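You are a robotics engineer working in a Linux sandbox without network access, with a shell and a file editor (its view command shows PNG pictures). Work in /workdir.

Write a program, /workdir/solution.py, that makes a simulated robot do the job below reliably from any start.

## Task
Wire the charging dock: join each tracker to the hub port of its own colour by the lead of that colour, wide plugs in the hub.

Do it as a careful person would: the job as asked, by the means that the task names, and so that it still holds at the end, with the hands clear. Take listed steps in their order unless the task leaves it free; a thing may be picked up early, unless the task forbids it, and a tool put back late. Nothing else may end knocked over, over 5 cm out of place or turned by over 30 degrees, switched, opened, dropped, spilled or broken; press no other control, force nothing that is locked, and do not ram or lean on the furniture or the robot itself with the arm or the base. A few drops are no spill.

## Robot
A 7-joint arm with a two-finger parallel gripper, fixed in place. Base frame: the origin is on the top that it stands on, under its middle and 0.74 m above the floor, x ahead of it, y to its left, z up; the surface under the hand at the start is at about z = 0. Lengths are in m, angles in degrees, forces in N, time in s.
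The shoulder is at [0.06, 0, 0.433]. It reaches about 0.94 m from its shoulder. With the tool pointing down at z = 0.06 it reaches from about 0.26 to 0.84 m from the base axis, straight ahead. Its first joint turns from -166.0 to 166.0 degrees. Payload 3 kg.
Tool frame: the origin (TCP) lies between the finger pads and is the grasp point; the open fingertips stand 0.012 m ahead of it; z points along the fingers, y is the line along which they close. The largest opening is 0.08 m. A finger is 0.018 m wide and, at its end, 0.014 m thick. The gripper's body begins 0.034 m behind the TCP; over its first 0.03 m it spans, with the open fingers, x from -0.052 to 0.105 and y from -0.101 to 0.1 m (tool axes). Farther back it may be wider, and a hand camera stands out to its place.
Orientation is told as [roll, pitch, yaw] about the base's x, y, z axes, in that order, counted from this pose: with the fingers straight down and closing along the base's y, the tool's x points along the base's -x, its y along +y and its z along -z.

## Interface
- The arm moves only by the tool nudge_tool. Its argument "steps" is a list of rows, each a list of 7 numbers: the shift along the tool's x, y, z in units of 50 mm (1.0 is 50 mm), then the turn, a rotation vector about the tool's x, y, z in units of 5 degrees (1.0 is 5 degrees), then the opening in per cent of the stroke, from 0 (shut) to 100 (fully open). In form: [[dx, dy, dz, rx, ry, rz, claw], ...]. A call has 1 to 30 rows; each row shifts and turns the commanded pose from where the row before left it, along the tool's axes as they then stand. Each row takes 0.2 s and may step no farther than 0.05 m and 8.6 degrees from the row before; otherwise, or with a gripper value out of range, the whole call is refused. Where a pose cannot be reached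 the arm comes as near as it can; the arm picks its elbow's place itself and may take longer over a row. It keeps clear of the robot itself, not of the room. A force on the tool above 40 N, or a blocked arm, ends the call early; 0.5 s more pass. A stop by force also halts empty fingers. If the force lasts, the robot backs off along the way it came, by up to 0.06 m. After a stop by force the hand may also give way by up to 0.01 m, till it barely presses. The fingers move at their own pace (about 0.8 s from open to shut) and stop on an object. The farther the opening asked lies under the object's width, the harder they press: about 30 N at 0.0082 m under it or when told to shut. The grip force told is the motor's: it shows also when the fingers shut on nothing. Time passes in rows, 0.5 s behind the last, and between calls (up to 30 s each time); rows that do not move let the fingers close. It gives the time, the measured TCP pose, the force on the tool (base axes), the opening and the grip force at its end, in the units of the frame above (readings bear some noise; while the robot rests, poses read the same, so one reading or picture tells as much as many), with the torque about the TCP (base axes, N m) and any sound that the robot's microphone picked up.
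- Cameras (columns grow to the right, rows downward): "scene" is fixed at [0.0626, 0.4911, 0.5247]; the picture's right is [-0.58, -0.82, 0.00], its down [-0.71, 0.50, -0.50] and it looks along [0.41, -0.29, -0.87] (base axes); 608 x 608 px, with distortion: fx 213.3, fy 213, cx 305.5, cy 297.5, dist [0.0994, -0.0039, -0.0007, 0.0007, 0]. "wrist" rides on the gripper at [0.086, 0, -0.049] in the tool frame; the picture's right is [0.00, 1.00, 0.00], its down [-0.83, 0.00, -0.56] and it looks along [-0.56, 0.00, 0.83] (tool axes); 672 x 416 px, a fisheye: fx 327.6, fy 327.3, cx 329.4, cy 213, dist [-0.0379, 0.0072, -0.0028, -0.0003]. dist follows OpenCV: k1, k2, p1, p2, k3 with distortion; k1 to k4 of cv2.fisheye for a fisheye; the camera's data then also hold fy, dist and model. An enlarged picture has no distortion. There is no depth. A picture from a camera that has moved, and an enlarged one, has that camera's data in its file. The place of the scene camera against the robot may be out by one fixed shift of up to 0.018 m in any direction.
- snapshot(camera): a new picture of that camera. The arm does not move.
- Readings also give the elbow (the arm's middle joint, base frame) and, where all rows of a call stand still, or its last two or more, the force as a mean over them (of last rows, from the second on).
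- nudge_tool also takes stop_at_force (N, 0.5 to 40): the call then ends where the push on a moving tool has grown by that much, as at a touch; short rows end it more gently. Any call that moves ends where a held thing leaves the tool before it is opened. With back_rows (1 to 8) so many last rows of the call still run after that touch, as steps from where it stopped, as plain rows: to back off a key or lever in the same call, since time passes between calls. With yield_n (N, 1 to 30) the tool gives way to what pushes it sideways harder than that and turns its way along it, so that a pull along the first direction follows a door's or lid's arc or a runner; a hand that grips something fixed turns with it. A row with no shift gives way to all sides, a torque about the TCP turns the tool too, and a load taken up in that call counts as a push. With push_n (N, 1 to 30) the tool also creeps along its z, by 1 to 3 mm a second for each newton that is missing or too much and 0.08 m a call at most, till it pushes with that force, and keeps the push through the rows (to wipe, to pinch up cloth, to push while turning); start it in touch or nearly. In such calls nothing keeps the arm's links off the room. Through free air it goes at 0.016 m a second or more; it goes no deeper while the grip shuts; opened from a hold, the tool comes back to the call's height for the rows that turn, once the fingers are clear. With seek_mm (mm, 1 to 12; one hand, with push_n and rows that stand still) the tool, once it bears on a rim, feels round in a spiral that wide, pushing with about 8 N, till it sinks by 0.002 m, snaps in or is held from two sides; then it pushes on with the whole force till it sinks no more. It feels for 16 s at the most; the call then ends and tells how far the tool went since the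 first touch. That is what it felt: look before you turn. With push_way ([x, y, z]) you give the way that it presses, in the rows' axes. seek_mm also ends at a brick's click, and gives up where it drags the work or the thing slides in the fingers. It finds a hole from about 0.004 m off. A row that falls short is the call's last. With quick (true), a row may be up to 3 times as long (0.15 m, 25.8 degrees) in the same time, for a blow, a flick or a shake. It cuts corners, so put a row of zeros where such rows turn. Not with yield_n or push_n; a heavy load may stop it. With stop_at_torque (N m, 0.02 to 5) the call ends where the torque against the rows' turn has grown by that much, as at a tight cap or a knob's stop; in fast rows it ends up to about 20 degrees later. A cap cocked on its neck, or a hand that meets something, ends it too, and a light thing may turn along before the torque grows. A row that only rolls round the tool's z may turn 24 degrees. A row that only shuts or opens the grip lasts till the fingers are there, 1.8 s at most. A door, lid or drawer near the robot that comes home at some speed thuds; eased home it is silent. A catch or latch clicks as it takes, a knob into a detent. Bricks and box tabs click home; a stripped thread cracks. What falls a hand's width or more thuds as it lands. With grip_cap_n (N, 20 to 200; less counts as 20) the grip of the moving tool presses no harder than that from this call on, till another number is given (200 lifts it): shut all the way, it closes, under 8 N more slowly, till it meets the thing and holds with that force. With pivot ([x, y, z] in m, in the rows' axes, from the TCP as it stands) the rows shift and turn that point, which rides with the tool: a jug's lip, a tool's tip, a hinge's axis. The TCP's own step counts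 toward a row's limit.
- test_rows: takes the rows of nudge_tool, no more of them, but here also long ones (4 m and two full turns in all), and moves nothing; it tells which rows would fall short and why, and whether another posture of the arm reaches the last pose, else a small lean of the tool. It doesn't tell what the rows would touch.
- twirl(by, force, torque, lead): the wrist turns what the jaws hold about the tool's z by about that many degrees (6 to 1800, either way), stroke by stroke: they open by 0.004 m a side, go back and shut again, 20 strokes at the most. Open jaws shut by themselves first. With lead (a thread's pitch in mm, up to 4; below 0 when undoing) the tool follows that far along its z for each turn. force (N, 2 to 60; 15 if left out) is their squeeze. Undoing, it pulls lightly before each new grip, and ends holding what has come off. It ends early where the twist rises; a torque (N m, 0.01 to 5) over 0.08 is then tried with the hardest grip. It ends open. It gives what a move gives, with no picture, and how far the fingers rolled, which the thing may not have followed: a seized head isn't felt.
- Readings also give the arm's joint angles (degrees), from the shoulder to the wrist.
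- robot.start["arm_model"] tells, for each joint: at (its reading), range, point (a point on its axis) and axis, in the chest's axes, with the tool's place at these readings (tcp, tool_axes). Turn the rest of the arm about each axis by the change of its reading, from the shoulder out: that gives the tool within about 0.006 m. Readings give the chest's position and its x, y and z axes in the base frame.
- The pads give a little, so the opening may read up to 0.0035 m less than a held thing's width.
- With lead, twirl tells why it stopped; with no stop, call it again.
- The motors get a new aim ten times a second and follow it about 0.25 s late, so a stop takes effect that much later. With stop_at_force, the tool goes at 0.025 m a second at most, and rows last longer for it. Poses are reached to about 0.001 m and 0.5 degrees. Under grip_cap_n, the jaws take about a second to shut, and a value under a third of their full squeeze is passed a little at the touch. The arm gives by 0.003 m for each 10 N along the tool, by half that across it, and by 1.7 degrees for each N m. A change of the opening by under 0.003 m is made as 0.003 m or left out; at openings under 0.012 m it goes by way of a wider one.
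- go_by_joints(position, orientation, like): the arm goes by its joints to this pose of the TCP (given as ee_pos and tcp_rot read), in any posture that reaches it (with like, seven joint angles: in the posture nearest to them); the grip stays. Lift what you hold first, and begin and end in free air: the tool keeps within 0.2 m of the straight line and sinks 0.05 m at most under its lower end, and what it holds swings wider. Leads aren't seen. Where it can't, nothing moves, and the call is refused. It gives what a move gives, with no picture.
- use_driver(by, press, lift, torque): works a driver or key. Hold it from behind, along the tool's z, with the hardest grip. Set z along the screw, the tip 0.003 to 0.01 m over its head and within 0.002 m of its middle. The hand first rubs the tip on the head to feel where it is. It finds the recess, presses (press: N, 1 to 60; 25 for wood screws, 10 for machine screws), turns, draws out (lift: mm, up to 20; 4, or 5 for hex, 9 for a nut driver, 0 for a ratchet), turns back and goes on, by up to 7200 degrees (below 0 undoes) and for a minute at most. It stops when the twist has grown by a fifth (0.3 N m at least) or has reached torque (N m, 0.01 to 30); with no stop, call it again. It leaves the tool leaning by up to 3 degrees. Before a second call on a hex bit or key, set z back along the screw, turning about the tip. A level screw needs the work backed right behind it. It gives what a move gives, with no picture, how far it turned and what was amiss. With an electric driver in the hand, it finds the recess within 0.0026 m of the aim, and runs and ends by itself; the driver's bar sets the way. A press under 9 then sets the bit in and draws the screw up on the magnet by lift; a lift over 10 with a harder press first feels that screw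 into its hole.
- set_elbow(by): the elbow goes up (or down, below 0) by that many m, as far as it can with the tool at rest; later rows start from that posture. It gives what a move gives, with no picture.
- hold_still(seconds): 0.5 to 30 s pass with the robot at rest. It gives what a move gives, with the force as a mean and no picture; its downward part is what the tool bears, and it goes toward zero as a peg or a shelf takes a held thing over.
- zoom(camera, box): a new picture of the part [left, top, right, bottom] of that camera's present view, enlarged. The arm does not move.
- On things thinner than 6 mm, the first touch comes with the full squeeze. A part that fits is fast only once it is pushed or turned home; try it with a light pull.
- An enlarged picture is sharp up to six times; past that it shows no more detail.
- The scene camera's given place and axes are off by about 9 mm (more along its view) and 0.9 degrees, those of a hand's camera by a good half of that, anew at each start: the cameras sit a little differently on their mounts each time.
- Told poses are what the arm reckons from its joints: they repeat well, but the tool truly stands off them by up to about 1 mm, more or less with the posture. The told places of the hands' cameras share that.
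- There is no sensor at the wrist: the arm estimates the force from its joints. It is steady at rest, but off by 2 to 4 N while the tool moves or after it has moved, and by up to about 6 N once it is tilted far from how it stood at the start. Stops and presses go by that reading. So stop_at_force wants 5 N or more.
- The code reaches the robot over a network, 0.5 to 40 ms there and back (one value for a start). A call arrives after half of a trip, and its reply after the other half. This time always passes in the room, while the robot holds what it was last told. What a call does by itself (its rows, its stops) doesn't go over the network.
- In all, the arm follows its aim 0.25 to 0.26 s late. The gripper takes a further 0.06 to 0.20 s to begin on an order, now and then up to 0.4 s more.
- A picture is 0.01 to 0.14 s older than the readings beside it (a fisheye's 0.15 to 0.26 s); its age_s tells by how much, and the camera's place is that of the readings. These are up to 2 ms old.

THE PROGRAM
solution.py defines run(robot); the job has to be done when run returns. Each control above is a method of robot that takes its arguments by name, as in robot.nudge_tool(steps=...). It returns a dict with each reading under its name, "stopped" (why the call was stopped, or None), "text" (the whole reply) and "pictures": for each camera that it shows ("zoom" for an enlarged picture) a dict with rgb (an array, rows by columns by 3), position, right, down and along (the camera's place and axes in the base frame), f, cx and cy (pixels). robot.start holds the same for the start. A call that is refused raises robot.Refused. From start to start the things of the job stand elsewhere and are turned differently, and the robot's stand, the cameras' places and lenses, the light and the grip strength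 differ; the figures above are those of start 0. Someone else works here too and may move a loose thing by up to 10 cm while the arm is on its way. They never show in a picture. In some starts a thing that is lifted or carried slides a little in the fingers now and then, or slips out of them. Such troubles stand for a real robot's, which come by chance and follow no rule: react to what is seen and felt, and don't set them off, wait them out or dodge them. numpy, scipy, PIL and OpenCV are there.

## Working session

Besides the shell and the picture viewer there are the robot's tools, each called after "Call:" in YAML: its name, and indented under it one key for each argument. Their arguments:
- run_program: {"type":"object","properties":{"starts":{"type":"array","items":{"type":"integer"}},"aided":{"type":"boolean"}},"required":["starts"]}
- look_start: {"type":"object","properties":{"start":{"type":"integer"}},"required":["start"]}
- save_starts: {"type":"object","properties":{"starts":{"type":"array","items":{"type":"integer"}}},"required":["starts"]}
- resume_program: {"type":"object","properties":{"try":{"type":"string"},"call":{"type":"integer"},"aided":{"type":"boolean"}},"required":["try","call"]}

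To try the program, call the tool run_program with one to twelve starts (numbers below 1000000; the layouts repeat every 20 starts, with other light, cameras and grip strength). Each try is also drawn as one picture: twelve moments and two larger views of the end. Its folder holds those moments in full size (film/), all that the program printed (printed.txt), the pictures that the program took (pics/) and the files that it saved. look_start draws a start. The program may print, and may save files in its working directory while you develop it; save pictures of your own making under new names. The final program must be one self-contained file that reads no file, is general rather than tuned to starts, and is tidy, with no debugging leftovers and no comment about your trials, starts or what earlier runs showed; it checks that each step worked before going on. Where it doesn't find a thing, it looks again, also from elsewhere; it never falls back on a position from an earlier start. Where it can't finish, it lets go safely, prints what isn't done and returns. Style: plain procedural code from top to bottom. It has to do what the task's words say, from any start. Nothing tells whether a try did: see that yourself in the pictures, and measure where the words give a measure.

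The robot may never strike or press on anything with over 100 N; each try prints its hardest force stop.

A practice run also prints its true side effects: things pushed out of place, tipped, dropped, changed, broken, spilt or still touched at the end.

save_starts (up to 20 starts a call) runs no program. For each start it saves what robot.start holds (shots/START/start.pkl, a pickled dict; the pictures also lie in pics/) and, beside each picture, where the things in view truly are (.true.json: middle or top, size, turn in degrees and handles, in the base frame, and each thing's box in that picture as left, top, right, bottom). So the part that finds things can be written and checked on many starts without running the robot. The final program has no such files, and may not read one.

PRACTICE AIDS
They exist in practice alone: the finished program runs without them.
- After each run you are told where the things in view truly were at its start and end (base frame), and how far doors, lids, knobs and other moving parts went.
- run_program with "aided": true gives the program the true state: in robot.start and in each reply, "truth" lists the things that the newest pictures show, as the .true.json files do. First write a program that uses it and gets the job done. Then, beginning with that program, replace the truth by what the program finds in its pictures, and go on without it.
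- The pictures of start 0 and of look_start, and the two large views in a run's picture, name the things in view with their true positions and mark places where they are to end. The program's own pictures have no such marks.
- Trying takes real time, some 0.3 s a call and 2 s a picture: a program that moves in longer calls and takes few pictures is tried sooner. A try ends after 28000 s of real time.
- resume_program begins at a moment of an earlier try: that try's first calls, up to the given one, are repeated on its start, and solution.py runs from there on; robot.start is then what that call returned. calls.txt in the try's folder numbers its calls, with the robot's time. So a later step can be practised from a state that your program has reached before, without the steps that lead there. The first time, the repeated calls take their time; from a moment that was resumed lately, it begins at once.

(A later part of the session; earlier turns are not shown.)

View /tmp/m.png

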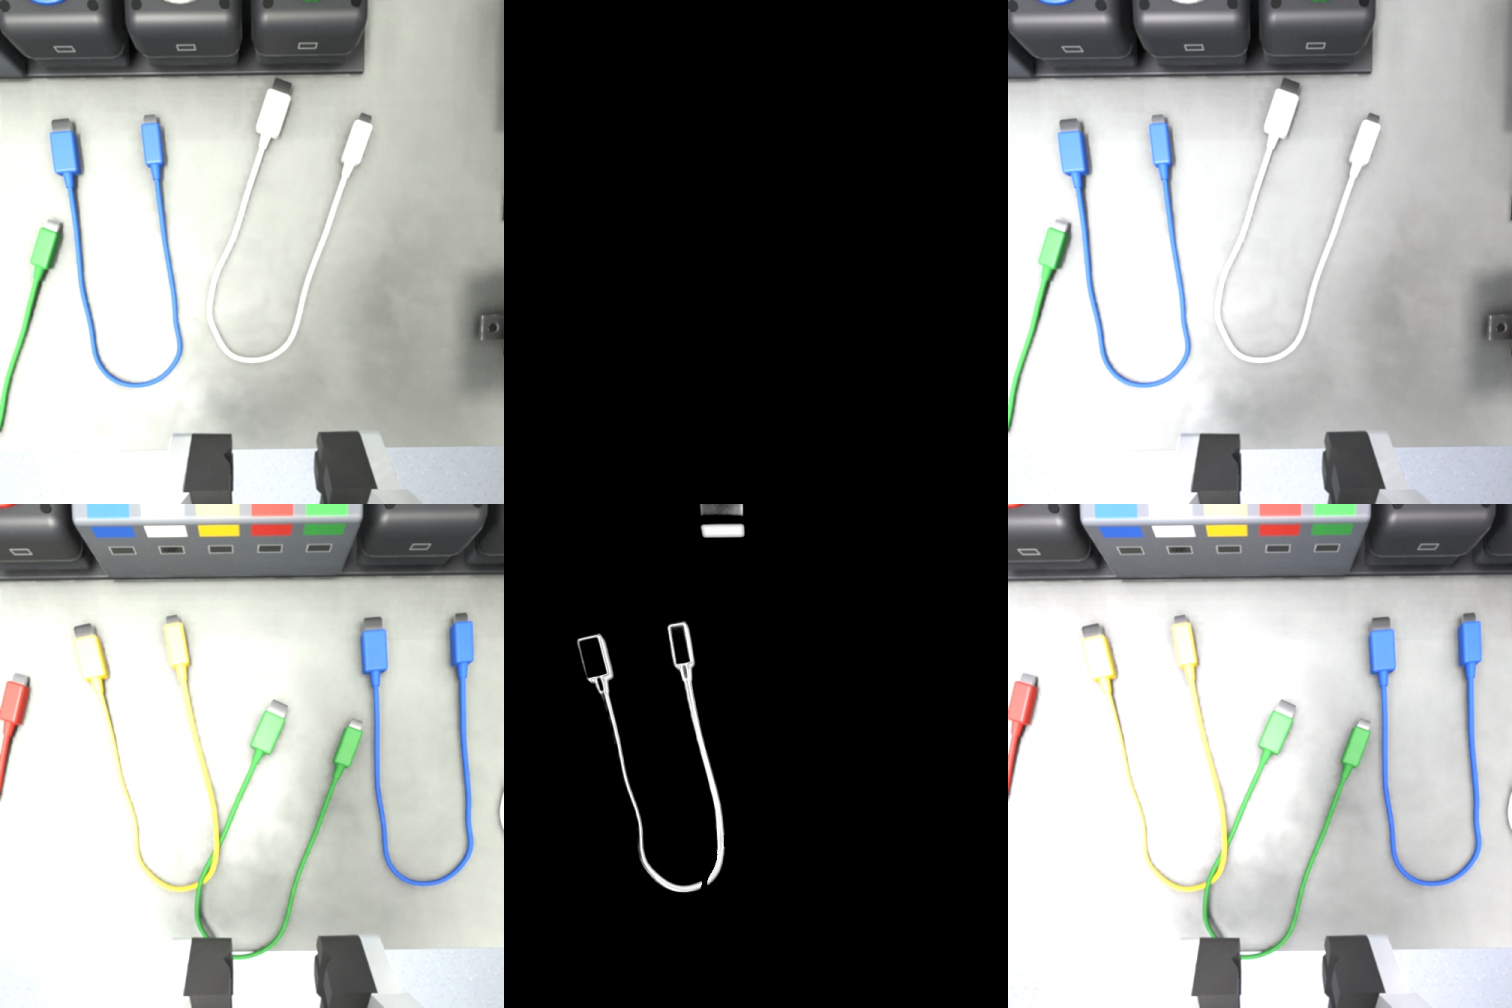

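```bash
cd /workdir && ls && wc -l src/*.py && cat dev/mk.sh && cat dev/harness.py && cat src/a_base.py src/b_arm.py
```

```text
MUJOCO_LOG.TXT
__pycache__
dev
pics
runs
shots
solution.py
src
start0
   158 src/a_base.py
   118 src/b_arm.py
   233 src/c_dock.py
   215 src/d_plugs.py
    79 src/d_qheld.py
   260 src/e_bench.py
   267 src/f_grip.py
   498 src/g_run.py
  1828 total
#!/bin/bash
cd /workdir; cat src/[a-z]_*.py "$@" dev/harness.py > solution.py; python3 -m py_compile solution.py && wc -l solution.py


import pickle as _pickle, time as _time
_inner = run
np.set_printoptions(suppress=True, linewidth=200, legacy='1.25')
LOG = []
class _Spy:
    def __init__(s, robot):
        s._r = robot; s.start = robot.start; s.Refused = robot.Refused; s.n = 0; s.truth = {}
        s.f = open('log.pkl', 'wb'); _pickle.dump(('start', {}, robot.start), s.f); s.keep(robot.start)
    def keep(s, r):
        for t in r.get('truth', []) or []: s.truth[t['name']] = t
    def __getattr__(s, name):
        f = getattr(s._r, name)
        def call(**kw):
            r = f(**kw); s.n += 1; s.keep(r)
            q = dict(r); q['pictures'] = {c: {k: v for k, v in p.items() if k != 'rgb'} for c, p in r.get('pictures', {}).items()}
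            _pickle.dump((name, kw, q), s.f); s.f.flush()
            if 'ee_pos' in r:
                print('  #%d' % s.n, r['t'], r['ee_pos'], r['tcp_rot'], 'F', r['force'], 'w', r['gripper_width'], r['grasp_force'], [round(j) for j in r['joint angles']], r.get('heard', ''), r['stopped'] or '', file=s.out)
            else: print('  #%d' % s.n, name, kw if name != 'test_rows' else r['text'], file=s.out)
            s.out.flush()
            return r
        return call
def run(robot):
    import builtins
    spy = _Spy(robot); spy.out = open('trace.txt', 'w'); plain = builtins.print
    def both(*a, **k):
        if 'file' in k: return plain(*a, **k)
        plain(*a, file=spy.out); spy.out.flush()
        if str(a[0]).startswith(('Not', 'All')): plain(*a)
    globals()['print'] = both
    t0 = _time.time()
    try: _inner(spy)
    finally: plain('real s', round(_time.time() - t0), 'cpu', round(_time.process_time(), 1))
"""Wire the charging dock: each lead joins the hub port and the tracker of its colour."""
import functools
import itertools

import cv2
import numpy as np
from scipy import ndimage
from scipy.optimize import least_squares, linear_sum_assignment
from scipy.spatial import ConvexHull
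from scipy.spatial.transform import Rotation

UP = np.array([0.0, 0.0, 1.0])
COLOURS = ("red", "yellow", "green", "blue", "white")
HUES = {"red": 3.0, "yellow": 52.0, "green": 125.0, "blue": 217.0}

# The dock's build, in its own frame: x along it, y out of the ports' face, z up from the bench.
HUB_PITCH = 0.029
HUB_TOP = 0.0562
LABEL_WIDTH = 0.0222
TOP_LABEL_Y = (-0.0019, -0.0226)
FRONT_LABEL_Z = (0.0448, 0.0532)
PORT_Z = 0.034
RIMS = {"wide": (0.0139, 0.0063), "narrow": (0.0097, 0.0043)}
FIRST_TRACKER, TRACKER_PITCH = 0.118, 0.072

# The plugs' build: width and thickness of the body and of the metal tip, lengths from the body's middle, and where that rests.
BODY = {"wide": (0.0158, 0.009), "narrow": (0.0118, 0.009), "on edge": (0.009, 0.013)}
METAL = {"wide": (0.012, 0.0042), "narrow": (0.0083, 0.0023)}
TIP = {"wide": 0.0225, "narrow": 0.020}
SHOULDER = -0.013
COLLAR_HOLD = SHOULDER - 0.0106
COLLAR_END = -0.0225
LYING_Z = 0.0045
SEATED_Y = 0.0147
CORD_LENGTH, CORD_STEP = 0.34, 0.004

# Held by more cord than this, a plug can only be dragged.
STIFF_CORD = 0.065

# Once the dock is measured, all places are told in its frame. WAY leads into the ports.
WAY = np.array([0.0, -1.0, 0.0])
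WAY_YAW = -np.pi / 2
NOSE_UP = np.cross(WAY, UP)
CARRY_Z = 0.09
BENCH_EDGE = 0.245
EDGE_DIRECTIONS = 16
MAP_CORNER, MAP_CELL, MAP_SHAPE = np.array([-0.42, 0.0]), 0.001, (300, 840)

# How much it matters to catch a bit of a loose cord, of a plug, or of a cord that is plugged in.
LOOSE, THICK, TIED = 0.24, 0.48, 0.6
MOST_TRIES, MOST_RESEATS, MOST_STEPS = 30, 9, 200

# The robot's build: the corner of the plate that it stands on, and its hand in the tool frame.
PLATE_CORNER = np.array([0.156, 0.221, 0.101])
FINGERTIP = 0.012
CAMERA_AT = np.array([0.0855, 0.0, -0.0495])
FINGER_THICKNESS = 0.014
TOOL_DOWN = np.diag([-1.0, 1.0, -1.0])


def unit(v):
    return v / (np.linalg.norm(v, axis=-1, keepdims=True) + 1e-12)


def spin(rotvec):
    return Rotation.from_rotvec(rotvec).as_matrix()


def heading(angle):
    return np.array([np.cos(angle), np.sin(angle), 0.0])


def angle_between(a, b):
    return np.degrees(np.linalg.norm(Rotation.from_matrix(a.T @ b).as_rotvec()))


# ---------------------------------------------------------------- cameras

def make_view(picture, mount=None):
    """A picture with its camera; mount holds the shift and the turn found by calibration."""
    view = dict(picture)
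    view["told_axes"] = Rotation.from_matrix(np.array([picture[k] for k in ("right", "down", "along")]).T).as_matrix()
    return mounted(view, np.zeros(6) if mount is None else mount)


def mounted(view, mount):
    told = view["told_axes"]
    return dict(view, axes=told @ spin(mount[3:]), centre=view["position"] + told @ mount[:3], focal=view["f"])


def lens_radius(view, tangent):
    """Distance from the picture's middle, in focal lengths, of a ray that has this tangent."""
    k = view.get("dist")
    if k is None:
        return tangent
    if view["model"] == "fisheye":
        a = np.arctan(tangent)
        return a * np.polyval([k[3], k[2], k[1], k[0], 1.0], a * a)
    return tangent * np.polyval([k[1], k[0], 1.0], tangent * tangent)


def project(view, points):
    q = (points - view["centre"]) @ view["axes"]
    xy = q[..., :2] / np.maximum(q[..., 2:], 1e-3)
    if view.get("dist") is not None:
        r = np.linalg.norm(xy, axis=-1, keepdims=True) + 1e-9
        xy = xy * lens_radius(view, r) / r
    return xy * view["focal"] + [view["cx"], view["cy"]]


def rays(view, pixels):
    xy = (np.asarray(pixels, float) - [view["cx"], view["cy"]]) / view["focal"]
    if view.get("dist") is not None:
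        tangents = np.tan(np.linspace(0, 1.3 if view["model"] == "fisheye" else 1.15, 400))
        r = np.linalg.norm(xy, axis=-1, keepdims=True) + 1e-9
        xy = xy * np.interp(r, lens_radius(view, tangents), tangents) / r
    return np.concatenate([xy, np.ones_like(xy[..., :1])], -1) @ view["axes"].T


def on_level(view, pixels, z):
    d = rays(view, pixels)
    return view["centre"] + d * (z - view["centre"][2]) / np.minimum(d[..., 2:], -1e-3)


def in_picture(view, pixels, margin=4):
    rows, columns = view["rgb"].shape[:2]
    return (pixels.min(-1) > margin) & (pixels[..., 0] < columns - margin) & (pixels[..., 1] < rows - margin)


def sample(image, pixels):
    """The picture's values at pixels of any shape (..., 2)."""
    flat = pixels.reshape(-1, 2).astype(np.float32)
    padded = np.resize(flat, (len(flat) // 1024 + 1, 1024, 2))
    values = cv2.remap(image, padded[..., 0], padded[..., 1], cv2.INTER_LINEAR, borderMode=cv2.BORDER_REPLICATE)
    return values.reshape(-1, *image.shape[2:])[:len(flat)].reshape(pixels.shape[:-1] + image.shape[2:])


def balanced(rgb):
    """The picture without its colour cast, as floats. What was burnt out stays white."""
    image = rgb.astype(np.float32)
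    some = image[::6, ::6].reshape(-1, 3)
    top = some.max(1)
    grey = some[(top > 50) & (top < 250) & (some.min(1) > 0.65 * top)]
    if len(grey) > 50:
        cast = np.median(grey / grey.mean(1, keepdims=True), axis=0)
        image = np.minimum(image * (cast.max() / cast), 255)
    return image


def hue_and_strength(image):
    """The hue and saturation of a balanced picture. Yellow pales where red and green are both burnt out, so there it counts double."""
    hue, strength, value = cv2.split(cv2.cvtColor(image, cv2.COLOR_RGB2HSV))
    burnt = np.clip((image[..., :2].min(-1) - 240) / 12, 0, 1)
    return hue, np.maximum(strength, np.minimum(strength * (1 + burnt), 0.45)) * np.clip(value / 40, 0, 1)


def near_hue(hue, colour):
    return np.abs((hue - HUES[colour] + 180) % 360 - 180) < 24


# ---------------------------------------------------------------- the arm

def tool_axes(way, tilt, roll=0.0):
    """Fingers leaning by tilt degrees from straight down toward the level direction way, camera ahead, rolled about way."""
    t = np.radians(tilt)
    x, z = way * np.cos(t) + UP * np.sin(t), way * np.sin(t) - UP * np.cos(t)
    return spin(way * np.radians(roll)) @ np.array([x, np.cross(z, x), z]).T


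def bearing(axes):
    """How far the hand is turned from facing along WAY. The wrist's end stops lie near half a turn."""
    return np.arctan2(axes[0, 0], -axes[1, 0])


def tcp_of(tip, axes):
    """The TCP's place with the fingertips' middle at tip."""
    return tip - FINGERTIP * axes[:, 2]


def note(arm, reply):
    """Keep the readings of a reply, in the frame that the arm works in."""
    arm["reply"] = reply
    arm["pos"] = (np.array(reply["ee_pos"], float) - arm["origin"]) @ arm["frame"]
    arm["axes"] = arm["frame"].T @ Rotation.from_euler("xyz", reply["tcp_rot"], degrees=True).as_matrix() @ TOOL_DOWN
    arm["width"] = reply["gripper_width"]
    arm["popped"] |= "pop" in str(reply.get("heard", ""))
    arm["snapped"] |= "snap" in str(reply.get("heard", ""))
    if reply["stopped"] or "aim" not in arm:
        arm["aim"], arm["aim_axes"] = arm["pos"], arm["axes"]
    return reply


def work_from(arm, origin, frame):
    """Leave the base frame for one with this origin and these axes."""
    arm["aim"], arm["aim_axes"] = (arm["aim"] - origin) @ frame, frame.T @ arm["aim_axes"]
    arm["origin"], arm["frame"] = origin, frame
    note(arm, arm["reply"])


def leg(pos=None, axes=None, opening=None, step=0.045, rows=1):
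    """One stretch of a move; what is left out stays as it is."""
    return pos, axes, opening, step, rows


def rows_of(arm, legs, most_turn):
    """The rows that run these legs, and the commanded pose and opening after each."""
    rows, aims = [], []
    pos, axes, opening = arm["aim"], arm["aim_axes"], arm["opening"]
    for to, to_axes, to_opening, step, least in legs:
        to, to_axes = pos if to is None else to, axes if to_axes is None else to_axes
        opening = opening if to_opening is None else to_opening
        halfway = [((pos + to) / 2, tool_axes(WAY, 14))] if abs(bearing(to_axes) - bearing(axes)) > 3 else []
        for end, end_axes in halfway + [(to, to_axes)]:
            turn = Rotation.from_matrix(axes.T @ end_axes).as_rotvec()
            count = int(np.ceil(max(least, np.linalg.norm(end - pos) / step, np.degrees(np.linalg.norm(turn)) / most_turn)))
            shift = (end - pos) / count
            for _ in range(count):
                rows.append(np.r_[axes.T @ shift / 0.05, np.degrees(turn) / count / 5, opening / 0.0008].tolist())
                pos, axes = pos + shift, axes @ spin(turn / count)
                aims.append((pos, axes, opening))
    return rows, aims


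def in_reach(arm, *poses):
    """Whether the arm could pass through these poses in turn."""
    if any(abs(bearing(axes)) > 2.8 for _, axes in poses):
        return False
    rows, _ = rows_of(arm, [leg(pos, axes, step=1.0) for pos, axes in poses], 60)
    return "every row is in reach" in arm["robot"].test_rows(steps=rows)["text"]


def move(arm, *legs, **options):
    """Run the legs, in as few calls as may be. False where the arm was stopped."""
    rows, aims = rows_of(arm, legs, 8.3)
    for first in range(0, len(rows), 30):
        arm["aim"], arm["aim_axes"], arm["opening"] = aims[min(first + 30, len(rows)) - 1]
        if note(arm, arm["robot"].nudge_tool(steps=rows[first:first + 30], **options))["stopped"]:
            return False
    return True


def fly(arm, *legs):
    """A move that ends in free air, where the measured pose has to agree with the commanded one."""
    done = move(arm, *legs)
    arrived = np.linalg.norm(arm["pos"] - arm["aim"]) < 0.004 and angle_between(arm["axes"], arm["aim_axes"]) < 2.5
    share = 0.6 if arrived else 1.0
    arm["aim"] = arm["aim"] + share * (arm["pos"] - arm["aim"])
    arm["aim_axes"] = arm["aim_axes"] @ spin(share * Rotation.from_matrix(arm["aim_axes"].T @ arm["axes"]).as_rotvec())
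    return done and arrived


def above(pos, z=CARRY_Z):
    return np.array([pos[0], pos[1], z])


def rise(arm):
    """The legs, if any, that bring the hand straight up to where it may travel."""
    return [leg(above(arm["aim"]), step=0.025)] if arm["aim"][2] < CARRY_Z - 0.01 else []


def look(arm, size=None, middle=(330, 208)):
    """A picture from the hand: the whole of it, or a square of that size enlarged."""
    if size is None:
        picture = arm["robot"].snapshot(camera="wrist")["pictures"]["wrist"]
    else:
        left, top = int(np.clip(middle[0] - size / 2, 0, 672 - size)), int(np.clip(middle[1] - size / 2, 0, 416 - size))
        picture = arm["robot"].zoom(camera="wrist", box=[left, top, left + size, top + size])["pictures"]["zoom"]
    view = make_view(picture, arm["mount"])
    return dict(view, centre=(view["centre"] - arm["origin"]) @ arm["frame"], axes=arm["frame"].T @ view["axes"],
                tool=arm["pos"], tool_axes=arm["axes"])


def camera_to(arm, place, way, tilt):
    """Bring the hand's camera to that place and let the arm come to rest."""
    axes = tool_axes(way, tilt)
    return fly(arm, *rise(arm), leg(place - axes @ CAMERA_AT, axes), leg())
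```

```bash
cd /workdir && cat src/c_dock.py src/d_plugs.py
```

```text
# ---------------------------------------------------------------- the dock

def colour_patches(view):
    """Compact coloured patches, as if they lay level with the hub's top: (colour, middle, area)."""
    hue, strength = hue_and_strength(balanced(view["rgb"]))
    patches = []
    for colour in HUES:
        mask = near_hue(hue, colour) & (strength > 0.25) & (view["rgb"].max(2) > 50)
        for outline in cv2.findContours(mask.astype(np.uint8), cv2.RETR_EXTERNAL, cv2.CHAIN_APPROX_SIMPLE)[0]:
            if cv2.contourArea(outline) < 12:
                continue
            flat = (on_level(view, outline[:, 0], HUB_TOP)[:, :2] * 1000).astype(np.float32)
            middle, sides, _ = cv2.minAreaRect(flat)
            area = cv2.contourArea(flat)
            if 13 < min(sides) and max(sides) < 52 and area > 0.6 * sides[0] * sides[1]:
                patches.append((colour, np.r_[np.array(middle) / 1000, HUB_TOP], area / 1e6))
    return patches


def find_hub(view):
    """The row of five labels on the hub's top: its middle, its direction and the colours along it."""
    patches = colour_patches(view)
    labels = [p for p in patches if 0.00022 < p[2] < 0.0008]
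    best = None
    for row in itertools.product(*[[p for p in labels if p[0] == colour] for colour in HUES]):
        points = np.array([p[1] for p in row])
        if np.ptp(points, axis=0).max() > 5 * HUB_PITCH:
            continue
        along = np.linalg.svd(points - points.mean(0))[2][0]
        slots = np.round((points @ along - (points @ along).min()) / HUB_PITCH).astype(int)
        if len(set(slots)) < 4 or slots.max() > 4:
            continue
        first = (points - np.outer(slots * HUB_PITCH, along)).mean(0)
        misfit = np.abs(points - first - np.outer(slots * HUB_PITCH, along)).max()
        free = [s for s in range(slots.max() - 4, 5) if s not in slots]
        shades = [sample(view["rgb"], project(view, first + along * s * HUB_PITCH)).min() for s in free]
        slots = np.r_[slots, free[int(np.argmax(shades))]]
        if misfit < 0.006 and (best is None or misfit < best[0]):
            best = (misfit, first + along * slots.mean() * HUB_PITCH, along, [COLOURS[i] for i in np.argsort(slots)])
    if best is None:
        return None
    _, middle, along, order = best
    # The trackers' discs stand behind the line of the labels, which tells the front from the back.
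    out = np.cross(UP, along)
    behind = [(place - middle) @ out for _, place, area in patches
              if area > 0.0009 and 0.09 < abs((place - middle) @ along) < 0.3 and 0.006 < abs((place - middle) @ out) < 0.035]
    if not behind:
        return None
    if np.median(behind) > 0:
        along, order = -along, order[::-1]
    return {"middle": middle, "yaw": np.arctan2(along[1], along[0]), "order": order}


def hub_again(view, hub):
    """The hub's place anew, from three or more labels that agree on how far it stands from the known place. None without them."""
    labels = [((hub["order"].index(colour) - 2) * HUB_PITCH, place) for colour, place, area in colour_patches(view) if area < 0.0009]
    middles = [place - x * heading(hub["yaw"]) for x, place in labels]
    groups = [[label for label, other in zip(labels, middles) if np.linalg.norm(other - middle) < 0.008]
              for middle in middles if np.linalg.norm(middle - hub["middle"]) < 0.05]
    group = max(groups, key=len, default=[])
    if len({x for x, _ in group}) < 3:
        return None
    along, middle = np.polyfit([x for x, _ in group], [place for _, place in group], 1)
    return dict(hub, middle=middle, yaw=np.arctan2(along[1], along[0]))


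def dock_points(pose, local):
    """Points of the dock's frame in the base frame; pose is the hub's front foot and the dock's yaw."""
    return np.asarray(local) @ spin(UP * pose[3]).T + pose[:3]


def rim_corners(x, kind):
    w, h = np.array(RIMS[kind]) / 2
    return [[x - w, 0, PORT_Z - h], [x + w, 0, PORT_Z - h], [x + w, 0, PORT_Z + h], [x - w, 0, PORT_Z + h]]


def hub_outlines():
    """The rectangles printed on the hub, as (corners, is a thin line, lies on the top)."""
    outlines = []
    for x in np.arange(-2, 3) * HUB_PITCH:
        a, b = x - LABEL_WIDTH / 2, x + LABEL_WIDTH / 2
        (y0, y1), (z0, z1) = TOP_LABEL_Y, FRONT_LABEL_Z
        outlines.append(([[a, y0, HUB_TOP], [b, y0, HUB_TOP], [b, y1, HUB_TOP], [a, y1, HUB_TOP]], False, True))
        outlines.append(([[a, 0, z0], [b, 0, z0], [b, 0, z1], [a, 0, z1]], False, False))
        outlines.append((rim_corners(x, "wide"), True, False))
    return outlines


def outline_marks(view, pose, outlines, reach):
    """Where the rectangles' sides show, within reach pixels: (points on the dock, pixels, normals).

    A bright label looks larger than it is, so only the shift that opposite sides share is counted."""
    corners = np.array([o[0] for o in outlines])
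    sides = np.roll(corners, -1, 1) - corners
    local = (corners[:, :, None] + sides[:, :, None] * np.array([[0.25], [0.5], [0.75]])).reshape(-1, 3)
    thin, on_top = (np.repeat([o[i] for o in outlines], 12) for i in (1, 2))
    pixels = project(view, dock_points(pose, local))
    along = unit(project(view, dock_points(pose, local + np.repeat(sides.reshape(-1, 3), 3, 0) * 0.01)) - pixels)
    outward = pixels - project(view, dock_points(pose, np.repeat(corners.mean(1), 12, 0)))
    normals = along[:, ::-1] * [1, -1]
    half = (outward * normals).sum(1)
    normals *= np.sign(half)[:, None]
    steps = np.arange(-reach - 1, reach + 1.1, 0.25)
    probes = pixels[:, None, None] + normals[:, None, None] * steps[:, None, None] \
        + along[:, None, None] * np.arange(-2, 3)[:, None]
    shade = sample(cv2.GaussianBlur(view["rgb"].max(2).astype(np.float32), (0, 0), 0.8), probes).mean(2)
    score = np.where(thin[:, None], 4 * shade[:, 4:-4] - 2 * (shade[:, 8:] + shade[:, :-8]), shade[:, :-8] - shade[:, 8:])
    steps, peak = steps[4:-4], score.argmax(1)
    weights = np.maximum(score - 0.6 * score.max(1)[:, None], 0) * (np.abs(steps - steps[peak][:, None]) < 2)
    shifts = (weights * steps).sum(1) / (weights.sum(1) + 1e-9)
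    opposite = np.roll(np.arange(len(local)).reshape(-1, 4, 3), 2, 1)[..., ::-1].ravel()
    found = pixels + normals * (shifts - shifts[opposite])[:, None] / 2
    facing = unit(view["centre"] - dock_points(pose, local)) @ heading(pose[3] + np.pi / 2)
    good = (score.max(1) > 8) & (peak > 0) & (peak < len(steps) - 1) & in_picture(view, pixels, 8) \
        & (on_top | (facing > 0.4)) & (np.abs(half) > 2)
    good = good & good[opposite]
    return local[good], found[good], normals[good]


def fit_mount(views, marks, mount, pose):
    """The camera's mount and the dock's pose that agree best with the marks of all views."""
    def misfit(x):
        parts = [((project(mounted(view, x[:6]), dock_points(x[6:], local)) - found) * normals).sum(1)
                 for view, (local, found, normals) in zip(views, marks)]
        return np.concatenate(parts + [x[:6] / 0.01])
    fit = least_squares(misfit, np.r_[mount, pose], loss="soft_l1", f_scale=0.5, x_scale=0.001, max_nfev=25)
    return fit.x[:6], fit.x[6:], np.median(np.abs(fit.fun))


def rim_offset(view, pose, x, kind):
    """How well a port's rim shows near its place on the face, and how far it stands off that place."""
    grid = np.stack(np.meshgrid(np.arange(-60, 61), np.arange(-45, 46)), -1) * 0.0002
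    local = np.stack([x + grid[..., 0], 0 * grid[..., 0], PORT_Z + grid[..., 1]], -1)
    pixels = project(view, dock_points(pose, local))
    if not in_picture(view, pixels).all():
        return 0.0, np.zeros(3)
    face = sample(view["rgb"].min(2).astype(np.float32), pixels)
    w, h = np.array(RIMS[kind]) / 2
    edge = np.maximum(np.abs(grid[..., 0]) - w, np.abs(grid[..., 1]) - h)[15:-15, 15:-15]
    score = cv2.matchTemplate(face - cv2.GaussianBlur(face, (0, 0), 8),
                              np.exp(-(edge / 0.0005) ** 2).astype(np.float32), cv2.TM_CCOEFF_NORMED)
    row, column = ndimage.center_of_mass(np.maximum(score - 0.8 * score.max(), 0) + 1e-9)
    return float(score.max()), np.array([column - 15, 0, row - 15]) * 0.0002


def disc_colours(view, pose, x):
    """How much the disc of the tracker at x looks like each colour, by its front part, which the plate never hides."""
    front = np.array([[x + a, b, HUB_TOP] for a in np.linspace(-0.006, 0.006, 9) for b in np.linspace(-0.016, -0.012, 5)])
    shade = sample(balanced(view["rgb"]), project(view, dock_points(pose, front))).mean(0)
    hue, strength = (layer[0, 0] for layer in hue_and_strength(shade[None, None]))
    return [min(strength, 0.4) * (2 * np.cos(np.radians(hue - own)) - 1) for own in HUES.values()] + [0.2 - min(strength, 0.4)]


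def most_colourful(views):
    """The place within the arm's reach round which the pictures show most of all the leads' colours."""
    places = np.stack(np.meshgrid(*2 * [np.arange(-200, 201) * 0.004], 0.03), -1)[:, :, 0]
    shown = np.zeros((len(HUES), *places.shape[:2]), np.float32)
    for view in views:
        hue, strength = hue_and_strength(balanced(view["rgb"]))
        pixels = project(view, places)
        seen = in_picture(view, pixels) & (unit(places - view["centre"]) @ view["axes"][:, 2] > 0.45)
        shown += [sample(np.float32(near_hue(hue, colour) & (strength > 0.4)), pixels) * seen for colour in HUES]
    scores = np.prod([np.minimum(cv2.GaussianBlur(layer, (0, 0), 20), 0.03) + 1e-4 for layer in shown], 0)
    reach = np.linalg.norm(places, axis=-1)
    return places.reshape(-1, 3)[np.argmax(scores * (reach > 0.35) * (reach < 0.62))]


def search_hub(arm, afresh):
    """The hub as the first pictures show it, else, or when asked afresh, from above the coloured things and round them."""
    views = [make_view(arm["robot"].start["pictures"][camera]) for camera in ("wrist", "scene")]
    hub = None if afresh else find_hub(views[0]) or find_hub(views[1])
    for count in range(7):
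        if hub:
            break
        place = most_colourful(views)
        way = heading(np.arctan2(place[1], place[0]) - 2.4)
        camera_to(arm, above(place, 0.35) + 0.03 * min(count, 3) * heading(2.4 * count), way, 34)
        views.append(look(arm))
        hub = find_hub(views[-1]) or find_hub(look(arm, 416))
    return hub


def measure_dock(arm, hub):
    """Calibrate the hand's camera on the hub, take up the dock's frame and give each port's x. None where that fails."""
    views, marks = [], []
    for turn, slant, aside in ((-0.7, 30, 0), (0, -15, 0), (0.7, 35, 0), (0, 45, -0.06), (0, 45, 0.06)):
        way = heading(hub["yaw"] - np.pi / 2 + turn)
        back = UP * np.cos(np.radians(slant)) - way * np.sin(np.radians(slant))
        camera_to(arm, hub["middle"] + heading(hub["yaw"]) * aside + 0.19 * back, way, max(14, slant + 16))
        view = look(arm, 400 if aside else 340, (330, 150))
        seen = hub_again(view, hub)
        if seen:
            hub = seen
            local = np.array([[x * HUB_PITCH, np.mean(TOP_LABEL_Y), HUB_TOP] for x in (-2, 0, 2)])
            pose = np.r_[hub["middle"] - dock_points(np.r_[0, 0, 0, hub["yaw"]], local[1]), hub["yaw"]]
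            views.append(view)
            marks.append((np.repeat(local, 2, 0), np.repeat(project(view, dock_points(pose, local)), 2, 0),
                          np.tile(np.eye(2), (3, 1))))
    if len(views) < 4:
        return None
    outlines = hub_outlines()
    mount, pose, error = fit_mount(views, marks, np.zeros(6), pose)
    for reach, chosen in ((10, outlines[::3]), (7, outlines[::3]), (5, outlines[::3]), (3, outlines), (3, outlines)):
        marks = [outline_marks(mounted(view, mount), pose, chosen, reach) for view in views]
        mount, pose, error = fit_mount(views, marks, mount, pose)
    print("calibration", np.round(mount * 1000, 2), np.round(pose * 1000, 2), round(error, 2), [len(m[0]) for m in marks])  #dbg
    way = heading(pose[3] - np.pi / 2)
    for x in (0.2, -0.2):
        camera_to(arm, dock_points(pose, [x, 0.12, 0.185]), way, 58)
        views.append(look(arm, 360, (330, 150)))
    places = [side * (FIRST_TRACKER + k * TRACKER_PITCH) for side in (-1, 1) for k in range(3)]
    scores = [rim_offset(mounted(views[-2 if x > 0 else -1], mount), pose, x, "narrow")[0] for x in places]
    print("rims", np.round(scores, 2))  #dbg
    if error > 0.7 or sorted(scores)[-5] < 0.4:
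        return None
    places = [places[i] for i in np.argsort(scores)[-5:]]
    outlines += [(rim_corners(x, "narrow"), True, False) for x in places]
    for reach in (4, 3, 3):
        marks = [outline_marks(mounted(view, mount), pose, outlines, reach) for view in views]
        mount, pose, error = fit_mount(views, marks, mount, pose)
    print("calibration", np.round(mount * 1000, 2), np.round(pose * 1000, 2), round(error, 2), [len(m[0]) for m in marks])  #dbg
    matches = np.array([disc_colours(mounted(views[-2 if x > 0 else -1], mount), pose, x) for x in places])
    trackers, colours = linear_sum_assignment(-matches)
    print("discs", places, matches.round(2).tolist())  #dbg
    if matches[trackers, colours].min() < -0.1:
        return None
    ports = {(colour, "wide"): (k - 2) * HUB_PITCH for k, colour in enumerate(hub["order"])}
    ports.update({(COLOURS[colour], "narrow"): places[tracker] for tracker, colour in zip(trackers, colours)})
    arm["mount"] = mount
    work_from(arm, pose[:3], spin(UP * pose[3]))
    return ports


# ---------------------------------------------------------------- seeing plugs

def plug_frames(poses):
    """For poses (x, y, z, yaw) of a plug's body, or in the hand (x, y, z, yaw, pitch, roll): its axes ahead, aside and up, as rows."""
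    turns = Rotation.from_euler("ZYX", poses[..., 3:] * (1, -1, 1) if poses.shape[-1] == 6 else poses[..., 3:] * (1, 0, 0))
    return np.swapaxes(turns.as_matrix(), -1, -2)


@functools.lru_cache(maxsize=None)
def plug_outline(width, thickness):
    """Points on the outline of a plug's body and collar, for each side that it is seen from, and their normals."""
    half, top = width / 2, thickness / 2 - 0.0008
    points = np.zeros((3, 3, 32, 3))
    for ahead, aside in itertools.product((-1, 0, 1), repeat=2):
        marks = []
        for side in (-1, 1):
            level = -top if side == aside else top
            marks += [(a, side * half, level) for a in np.linspace(-0.011, 0.011, 7)]
            marks += [(a, side * (0.0034 + (a - SHOULDER) / 9), 0) for a in (-0.016, -0.018, -0.020)]
            marks += [(SHOULDER, side * (half - b), -top if ahead < 0 else top) for b in (0.0014, 0.0018, 0.0022)]
            marks += [(-SHOULDER, side * b * half, 0.0005 if ahead > 0 else top) for b in (0.15, 0.4, 0.6)]
        points[ahead + 1, aside + 1] = marks
    normals = [normal for side in (-1, 1) for normal in [(0, side, 0)] * 10 + [(-1, 0, 0)] * 3 + [(1, 0, 0)] * 3]
    return points, np.array(normals, float)


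def plug_scores(view, evidence, outline, poses, gap):
    """How well the picture shows a plug at each pose, up to 1, by probes that gap inside and outside its outline."""
    frames = plug_frames(poses)
    toward = np.einsum("nij,nj->ni", frames, unit(view["centre"] - poses[:, :3]))
    facing = (toward[:, :2] > 0.1).astype(int) - (toward[:, :2] < -0.1) + 1
    points, normals = outline[0][facing[:, 0], facing[:, 1]], outline[1]
    probes = np.concatenate([points - normals * gap, points + normals * gap], 1)
    inner, outer = np.split(sample(evidence, project(view, probes @ frames + poses[:, None, :3])), 2, 1)
    return np.tanh(1.5 * np.maximum(inner - outer, -0.2)).mean(1) / np.tanh(1.5)


def softened(view, evidence, point, blur):
    """The part of the evidence round a point, blurred by that length, with the view that belongs to it."""
    scale = view["focal"] / ((point - view["centre"]) @ view["axes"][:, 2])
    shrink = max(1.0, blur * scale / 2)
    half = int(0.04 * scale / shrink)
    corner = project(view, point) - half * shrink
    part = cv2.warpAffine(evidence, np.c_[np.eye(2) * shrink, corner], (2 * half, 2 * half),
                          flags=cv2.INTER_LINEAR | cv2.WARP_INVERSE_MAP, borderMode=cv2.BORDER_REPLICATE)
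    part_view = dict(view, focal=view["focal"] / shrink, cx=(view["cx"] - corner[0]) / shrink, cy=(view["cy"] - corner[1]) / shrink)
    return part_view, cv2.GaussianBlur(part, (0, 0), max(0.3, blur * scale / shrink))


def narrow_down(ranked, middle, spread, stages, count):
    """A random search in a shrinking cloud. For each stage, ranked(stage, guesses) puts the best guesses first."""
    random = np.random.default_rng(0)
    for stage in stages:
        best = ranked(stage, random.multivariate_normal(middle, spread, count, method="eigh"))[:count // 10]
        middle, spread = best.mean(0), 0.3 * spread + np.cov(best.T)
    return middle


def fit_plug(view, evidence, outline, first, play):
    """The best pose near the first one, where play tells the likely error in x, y and yaw: (score, pose)."""
    steps = np.diag(np.insert(play, 2, 0))[[0, 1, 3]]
    soft = {gap: softened(view, evidence, first[:3], 0.5 * gap) for gap in (0.0012, 0.0006)}

    def ranked(gap, guesses):
        return guesses[np.argsort(-plug_scores(*soft[gap], outline, first + guesses @ steps, gap))]

    pose = first + narrow_down(ranked, np.zeros(3), np.eye(3), np.repeat(list(soft), 2), 150) @ steps
    return float(plug_scores(view, evidence, outline, pose[None], 0.0008)[0]), pose


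def lead_evidence(view, distance):
    """For each colour a picture that is 0 on the bench and about 1 on a lead of that colour at that distance.

    White is what is lighter than the bench round it, and what is burnt out is lighter than it shows."""
    scale = view["focal"] / distance
    image = cv2.GaussianBlur(balanced(view["rgb"]), (0, 0), 0.7)
    hue, strength = hue_and_strength(image)
    strength = np.maximum(strength - 0.08, 0)
    near = np.ones((int(0.0015 * scale) | 1,) * 2, np.uint8)
    coloured = strength / np.maximum(cv2.dilate(strength, near), 0.25)
    evidence = {name: coloured * near_hue(hue, name) for name in HUES}
    weakest = cv2.GaussianBlur(np.float32(view["rgb"]), (0, 0), 0.7).min(2)
    evidence["light"] = np.log(weakest + 8) / 0.2
    light = np.log(weakest + 8) + 0.15 * np.clip((weakest - 240) / 13, 0, 1)
    size = max(8, int(len(light) / scale / 0.002))
    small, taken = (cv2.resize(a, (size, size), interpolation=cv2.INTER_AREA) for a in (light, coloured))
    bench = np.maximum(cv2.morphologyEx(small + 9 * (taken > 0.1).astype(np.float32), cv2.MORPH_OPEN, np.ones((13, 13), np.uint8)),
                       cv2.medianBlur((small * 40).astype(np.uint8), 21) / np.float32(40))
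    above = np.maximum(light - cv2.resize(bench, light.shape[::-1]) - 0.03, 0) * (strength < 0.1)
    evidence["white"] = above / np.maximum(cv2.dilate(above, near), 0.13)
    return evidence


def white_cords(light, coloured, scale):
    """A picture that is about 1 on thin bright lines with darker, colourless bench on both sides."""
    shrink = min(1.0, 1 / (0.0006 * scale))
    small, taken = (cv2.resize(a, None, fx=shrink, fy=shrink, interpolation=cv2.INTER_AREA) for a in (light, coloured))
    taken = 5 * np.clip(taken * 6 - 1, 0, 1)
    y, x = np.mgrid[-14:15, -14:15] / (scale * shrink)
    ridge = np.zeros_like(small)
    for angle in np.arange(10) * np.pi / 10:
        along, across = x * np.cos(angle) + y * np.sin(angle), y * np.cos(angle) - x * np.sin(angle)
        strips = [np.exp(-(along / 0.003) ** 2 - ((across - offset) / 0.0006) ** 2) for offset in (0, -0.0034, 0.0034)]
        middle, left, right = (cv2.filter2D(small + sign * taken, -1, strip / strip.sum()) for strip, sign in zip(strips, (-1, 1, 1)))
        ridge = np.maximum(ridge, middle - np.maximum(left, right))
    return np.minimum(cv2.resize(ridge, light.shape[::-1]) / 0.675, 1)


def hide(view, image, corners):
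    """Blank the part of a picture that a convex body with these corners covers."""
    pixels = np.clip(project(view, np.asarray(corners)), -8000, 8000).astype(np.int32)
    cv2.fillConvexPoly(image, cv2.convexHull(pixels), 0)


def box_corners(xs, ys, zs):
    return np.array(list(itertools.product(xs, ys, zs)), float)


def bench_evidence(view):
    """The evidence of a picture from above. Its layer clear is 0 where the dock or the hand hides the bench.

    Under cords it has a layer for each colour that leaves out the bench's pale patches, and with them the white plugs."""
    evidence = lead_evidence(view, view["centre"][2])
    clear = np.ones_like(evidence["light"])
    hide(view, clear, box_corners((-0.30, 0.30), (-0.2, 0.0005), (0, HUB_TOP)))
    hide(view, clear, box_corners((-0.05, 0.011), (-0.11, 0.11), (-0.03, 0.013)) @ view["tool_axes"].T + view["tool"])
    cords = {name: evidence[name] * clear for name in HUES}
    cords["white"] = clear * white_cords(evidence["light"], np.max([evidence[name] for name in HUES], 0), view["focal"] / view["centre"][2])
    return dict(evidence, clear=clear, cords=cords)


def cord_behind(view, layer, poses):
    """For each pose of a plug, how well the layer shows a cord right behind its collar, up to 1."""
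    probes = np.array([[(COLLAR_END - back, aside, 0) for aside in np.arange(-4, 5) * 0.001] for back in (0.006, 0.010, 0.014)])
    return sample(layer, project(view, probes @ plug_frames(poses)[:, None] + poses[:, None, None, :3])).max(2).mean(1)


def find_plugs(view, evidence, colour, seats):
    """The loose plugs that the evidence of one colour shows; seats are the places of this colour's seated plugs.

    A pale patch of the bench may pass for a white plug, and a white plug's bright tip for its collar, but neither has a cord."""
    loose = evidence[colour] * evidence["clear"]
    for x in seats:
        hide(view, loose, box_corners((x - 0.009, x + 0.009), (0, 0.038), (0.030, 0.038)))
    scale = view["focal"] / view["centre"][2]
    solid = (cv2.GaussianBlur(loose, (0, 0), 0.0006 * scale) > 0.5).astype(np.uint8)
    depth = cv2.distanceTransform(solid, cv2.DIST_L2, 3) / scale
    turns, shifts = (g.ravel() for g in np.meshgrid(np.radians(np.arange(0, 360, 10)), np.arange(-3, 4) * 0.003))
    thinner = 0.0004 + 1.2 / scale if colour == "white" else -0.0004
    found = []
    for _ in range(30 if colour == "white" else 5):
        row, column = np.unravel_index(depth.argmax(), depth.shape)
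        if depth[row, column] < 0.0034:
            break
        cv2.circle(depth, (int(column), int(row)), int(0.016 * scale), 0, -1)
        point = on_level(view, [column, row], 0.007)
        poses = np.c_[point[:2] + shifts[:, None] * np.c_[np.cos(turns), np.sin(turns)], 0 * turns + LYING_Z, turns]
        soft = softened(view, loose, point, 0.001)
        corded = 0.25 * cord_behind(view, evidence["cords"][colour], poses) if colour == "white" else 0
        fits = {}
        for shape, (width, thickness) in BODY.items():
            outline = plug_outline(round(width - thinner, 4), thickness)
            scores = plug_scores(*soft, outline, poses, 0.002)
            best = np.argmax(scores + corded)
            fits[shape] = (0.0, None)
            if scores[best] > 0.4:
                fits[shape] = fit_plug(view, loose, outline, poses[best], (0.0015, 0.0015, 0.08))
        shape = max(fits, key=lambda name: fits[name][0])
        score, pose = fits[shape]
        if score > 0.4 and (colour != "white" or score > 0.68 or follow_cord(view, evidence, colour, pose, lying, 0.03)[2].sum() > 3):
            found.append({"colour": colour, "score": score, "pose": pose, "on edge": shape == "on edge",
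                          "wideness": -0.05 if shape == "on edge" else fits["wide"][0] - fits["narrow"][0]})
    return found


def hanging(places):
    """The places, each at the height at which a cord from a seated plug would pass it."""
    return np.concatenate([places[..., :2], np.interp(places[..., 1:2], (0.045, 0.09, 0.16), (PORT_Z, 0.025, 0.005))], -1)


def lying(places):
    return np.concatenate([places[..., :2], np.full_like(places[..., :1], 0.004)], -1)


def cord_layer(view, evidence, colour, without):
    """The evidence of one colour's cord, blanked along these places."""
    layer = evidence["cords"][colour].copy()
    for place in without:
        hide(view, layer, place + box_corners((-0.0035, 0.0035), (-0.0035, 0.0035), (0,)))
    return layer


def follow_cord(view, evidence, colour, pose, level, length, without=(), gap=0.04):
    """Trace the cord of a plug at this pose, up to a longer gap than that: its places, its directions, and where it is seen."""
    soft = cv2.GaussianBlur(cord_layer(view, evidence, colour, without), (0, 0), 0.001 * view["focal"] / view["centre"][2])
    rear = pose[:3] + COLLAR_END * heading(pose[3])
    start = on_level(view, project(view, rear), level(rear)[2])
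    bends = np.linspace(-0.24, 0.24, 7)
    paths, scores = np.array([[[start[0], start[1], pose[3] + np.pi, 1.0]]]), np.zeros(1)
    for _ in range(int(length / CORD_STEP)):
        angles = (paths[:, -1, 2:3] + bends).ravel()
        places = np.repeat(paths[:, -1, :2], len(bends), 0) + CORD_STEP * np.c_[np.cos(angles), np.sin(angles)]
        pixels = project(view, level(places))
        in_view = in_picture(view, pixels) & (sample(evidence["clear"], pixels) > 0.5)
        seen = sample(soft, pixels) * in_view
        totals = (scores[:, None] - 3 * bends ** 2).ravel() + np.where(in_view, np.minimum(1.5 * seen, 0.8), 0.4 * (places[:, 1] > 0.01))
        order = np.argsort(-totals)
        unlike = np.unique(np.round(np.c_[places / 0.0015, angles / 0.08])[order], axis=0, return_index=True)[1]
        kept = order[np.sort(unlike)[:400]]
        paths, scores = np.concatenate([paths[kept // len(bends)], np.c_[places, angles, seen][kept, None]], 1), totals[kept]
    shown = np.flatnonzero(paths[0, :, 3] > 0.45)
    path = paths[0, :shown[np.argmax(np.diff(shown, append=np.inf) > gap / CORD_STEP)] + 1]
    return level(path[:, :2]), path[:, 2], path[:, 3] > 0.45
```

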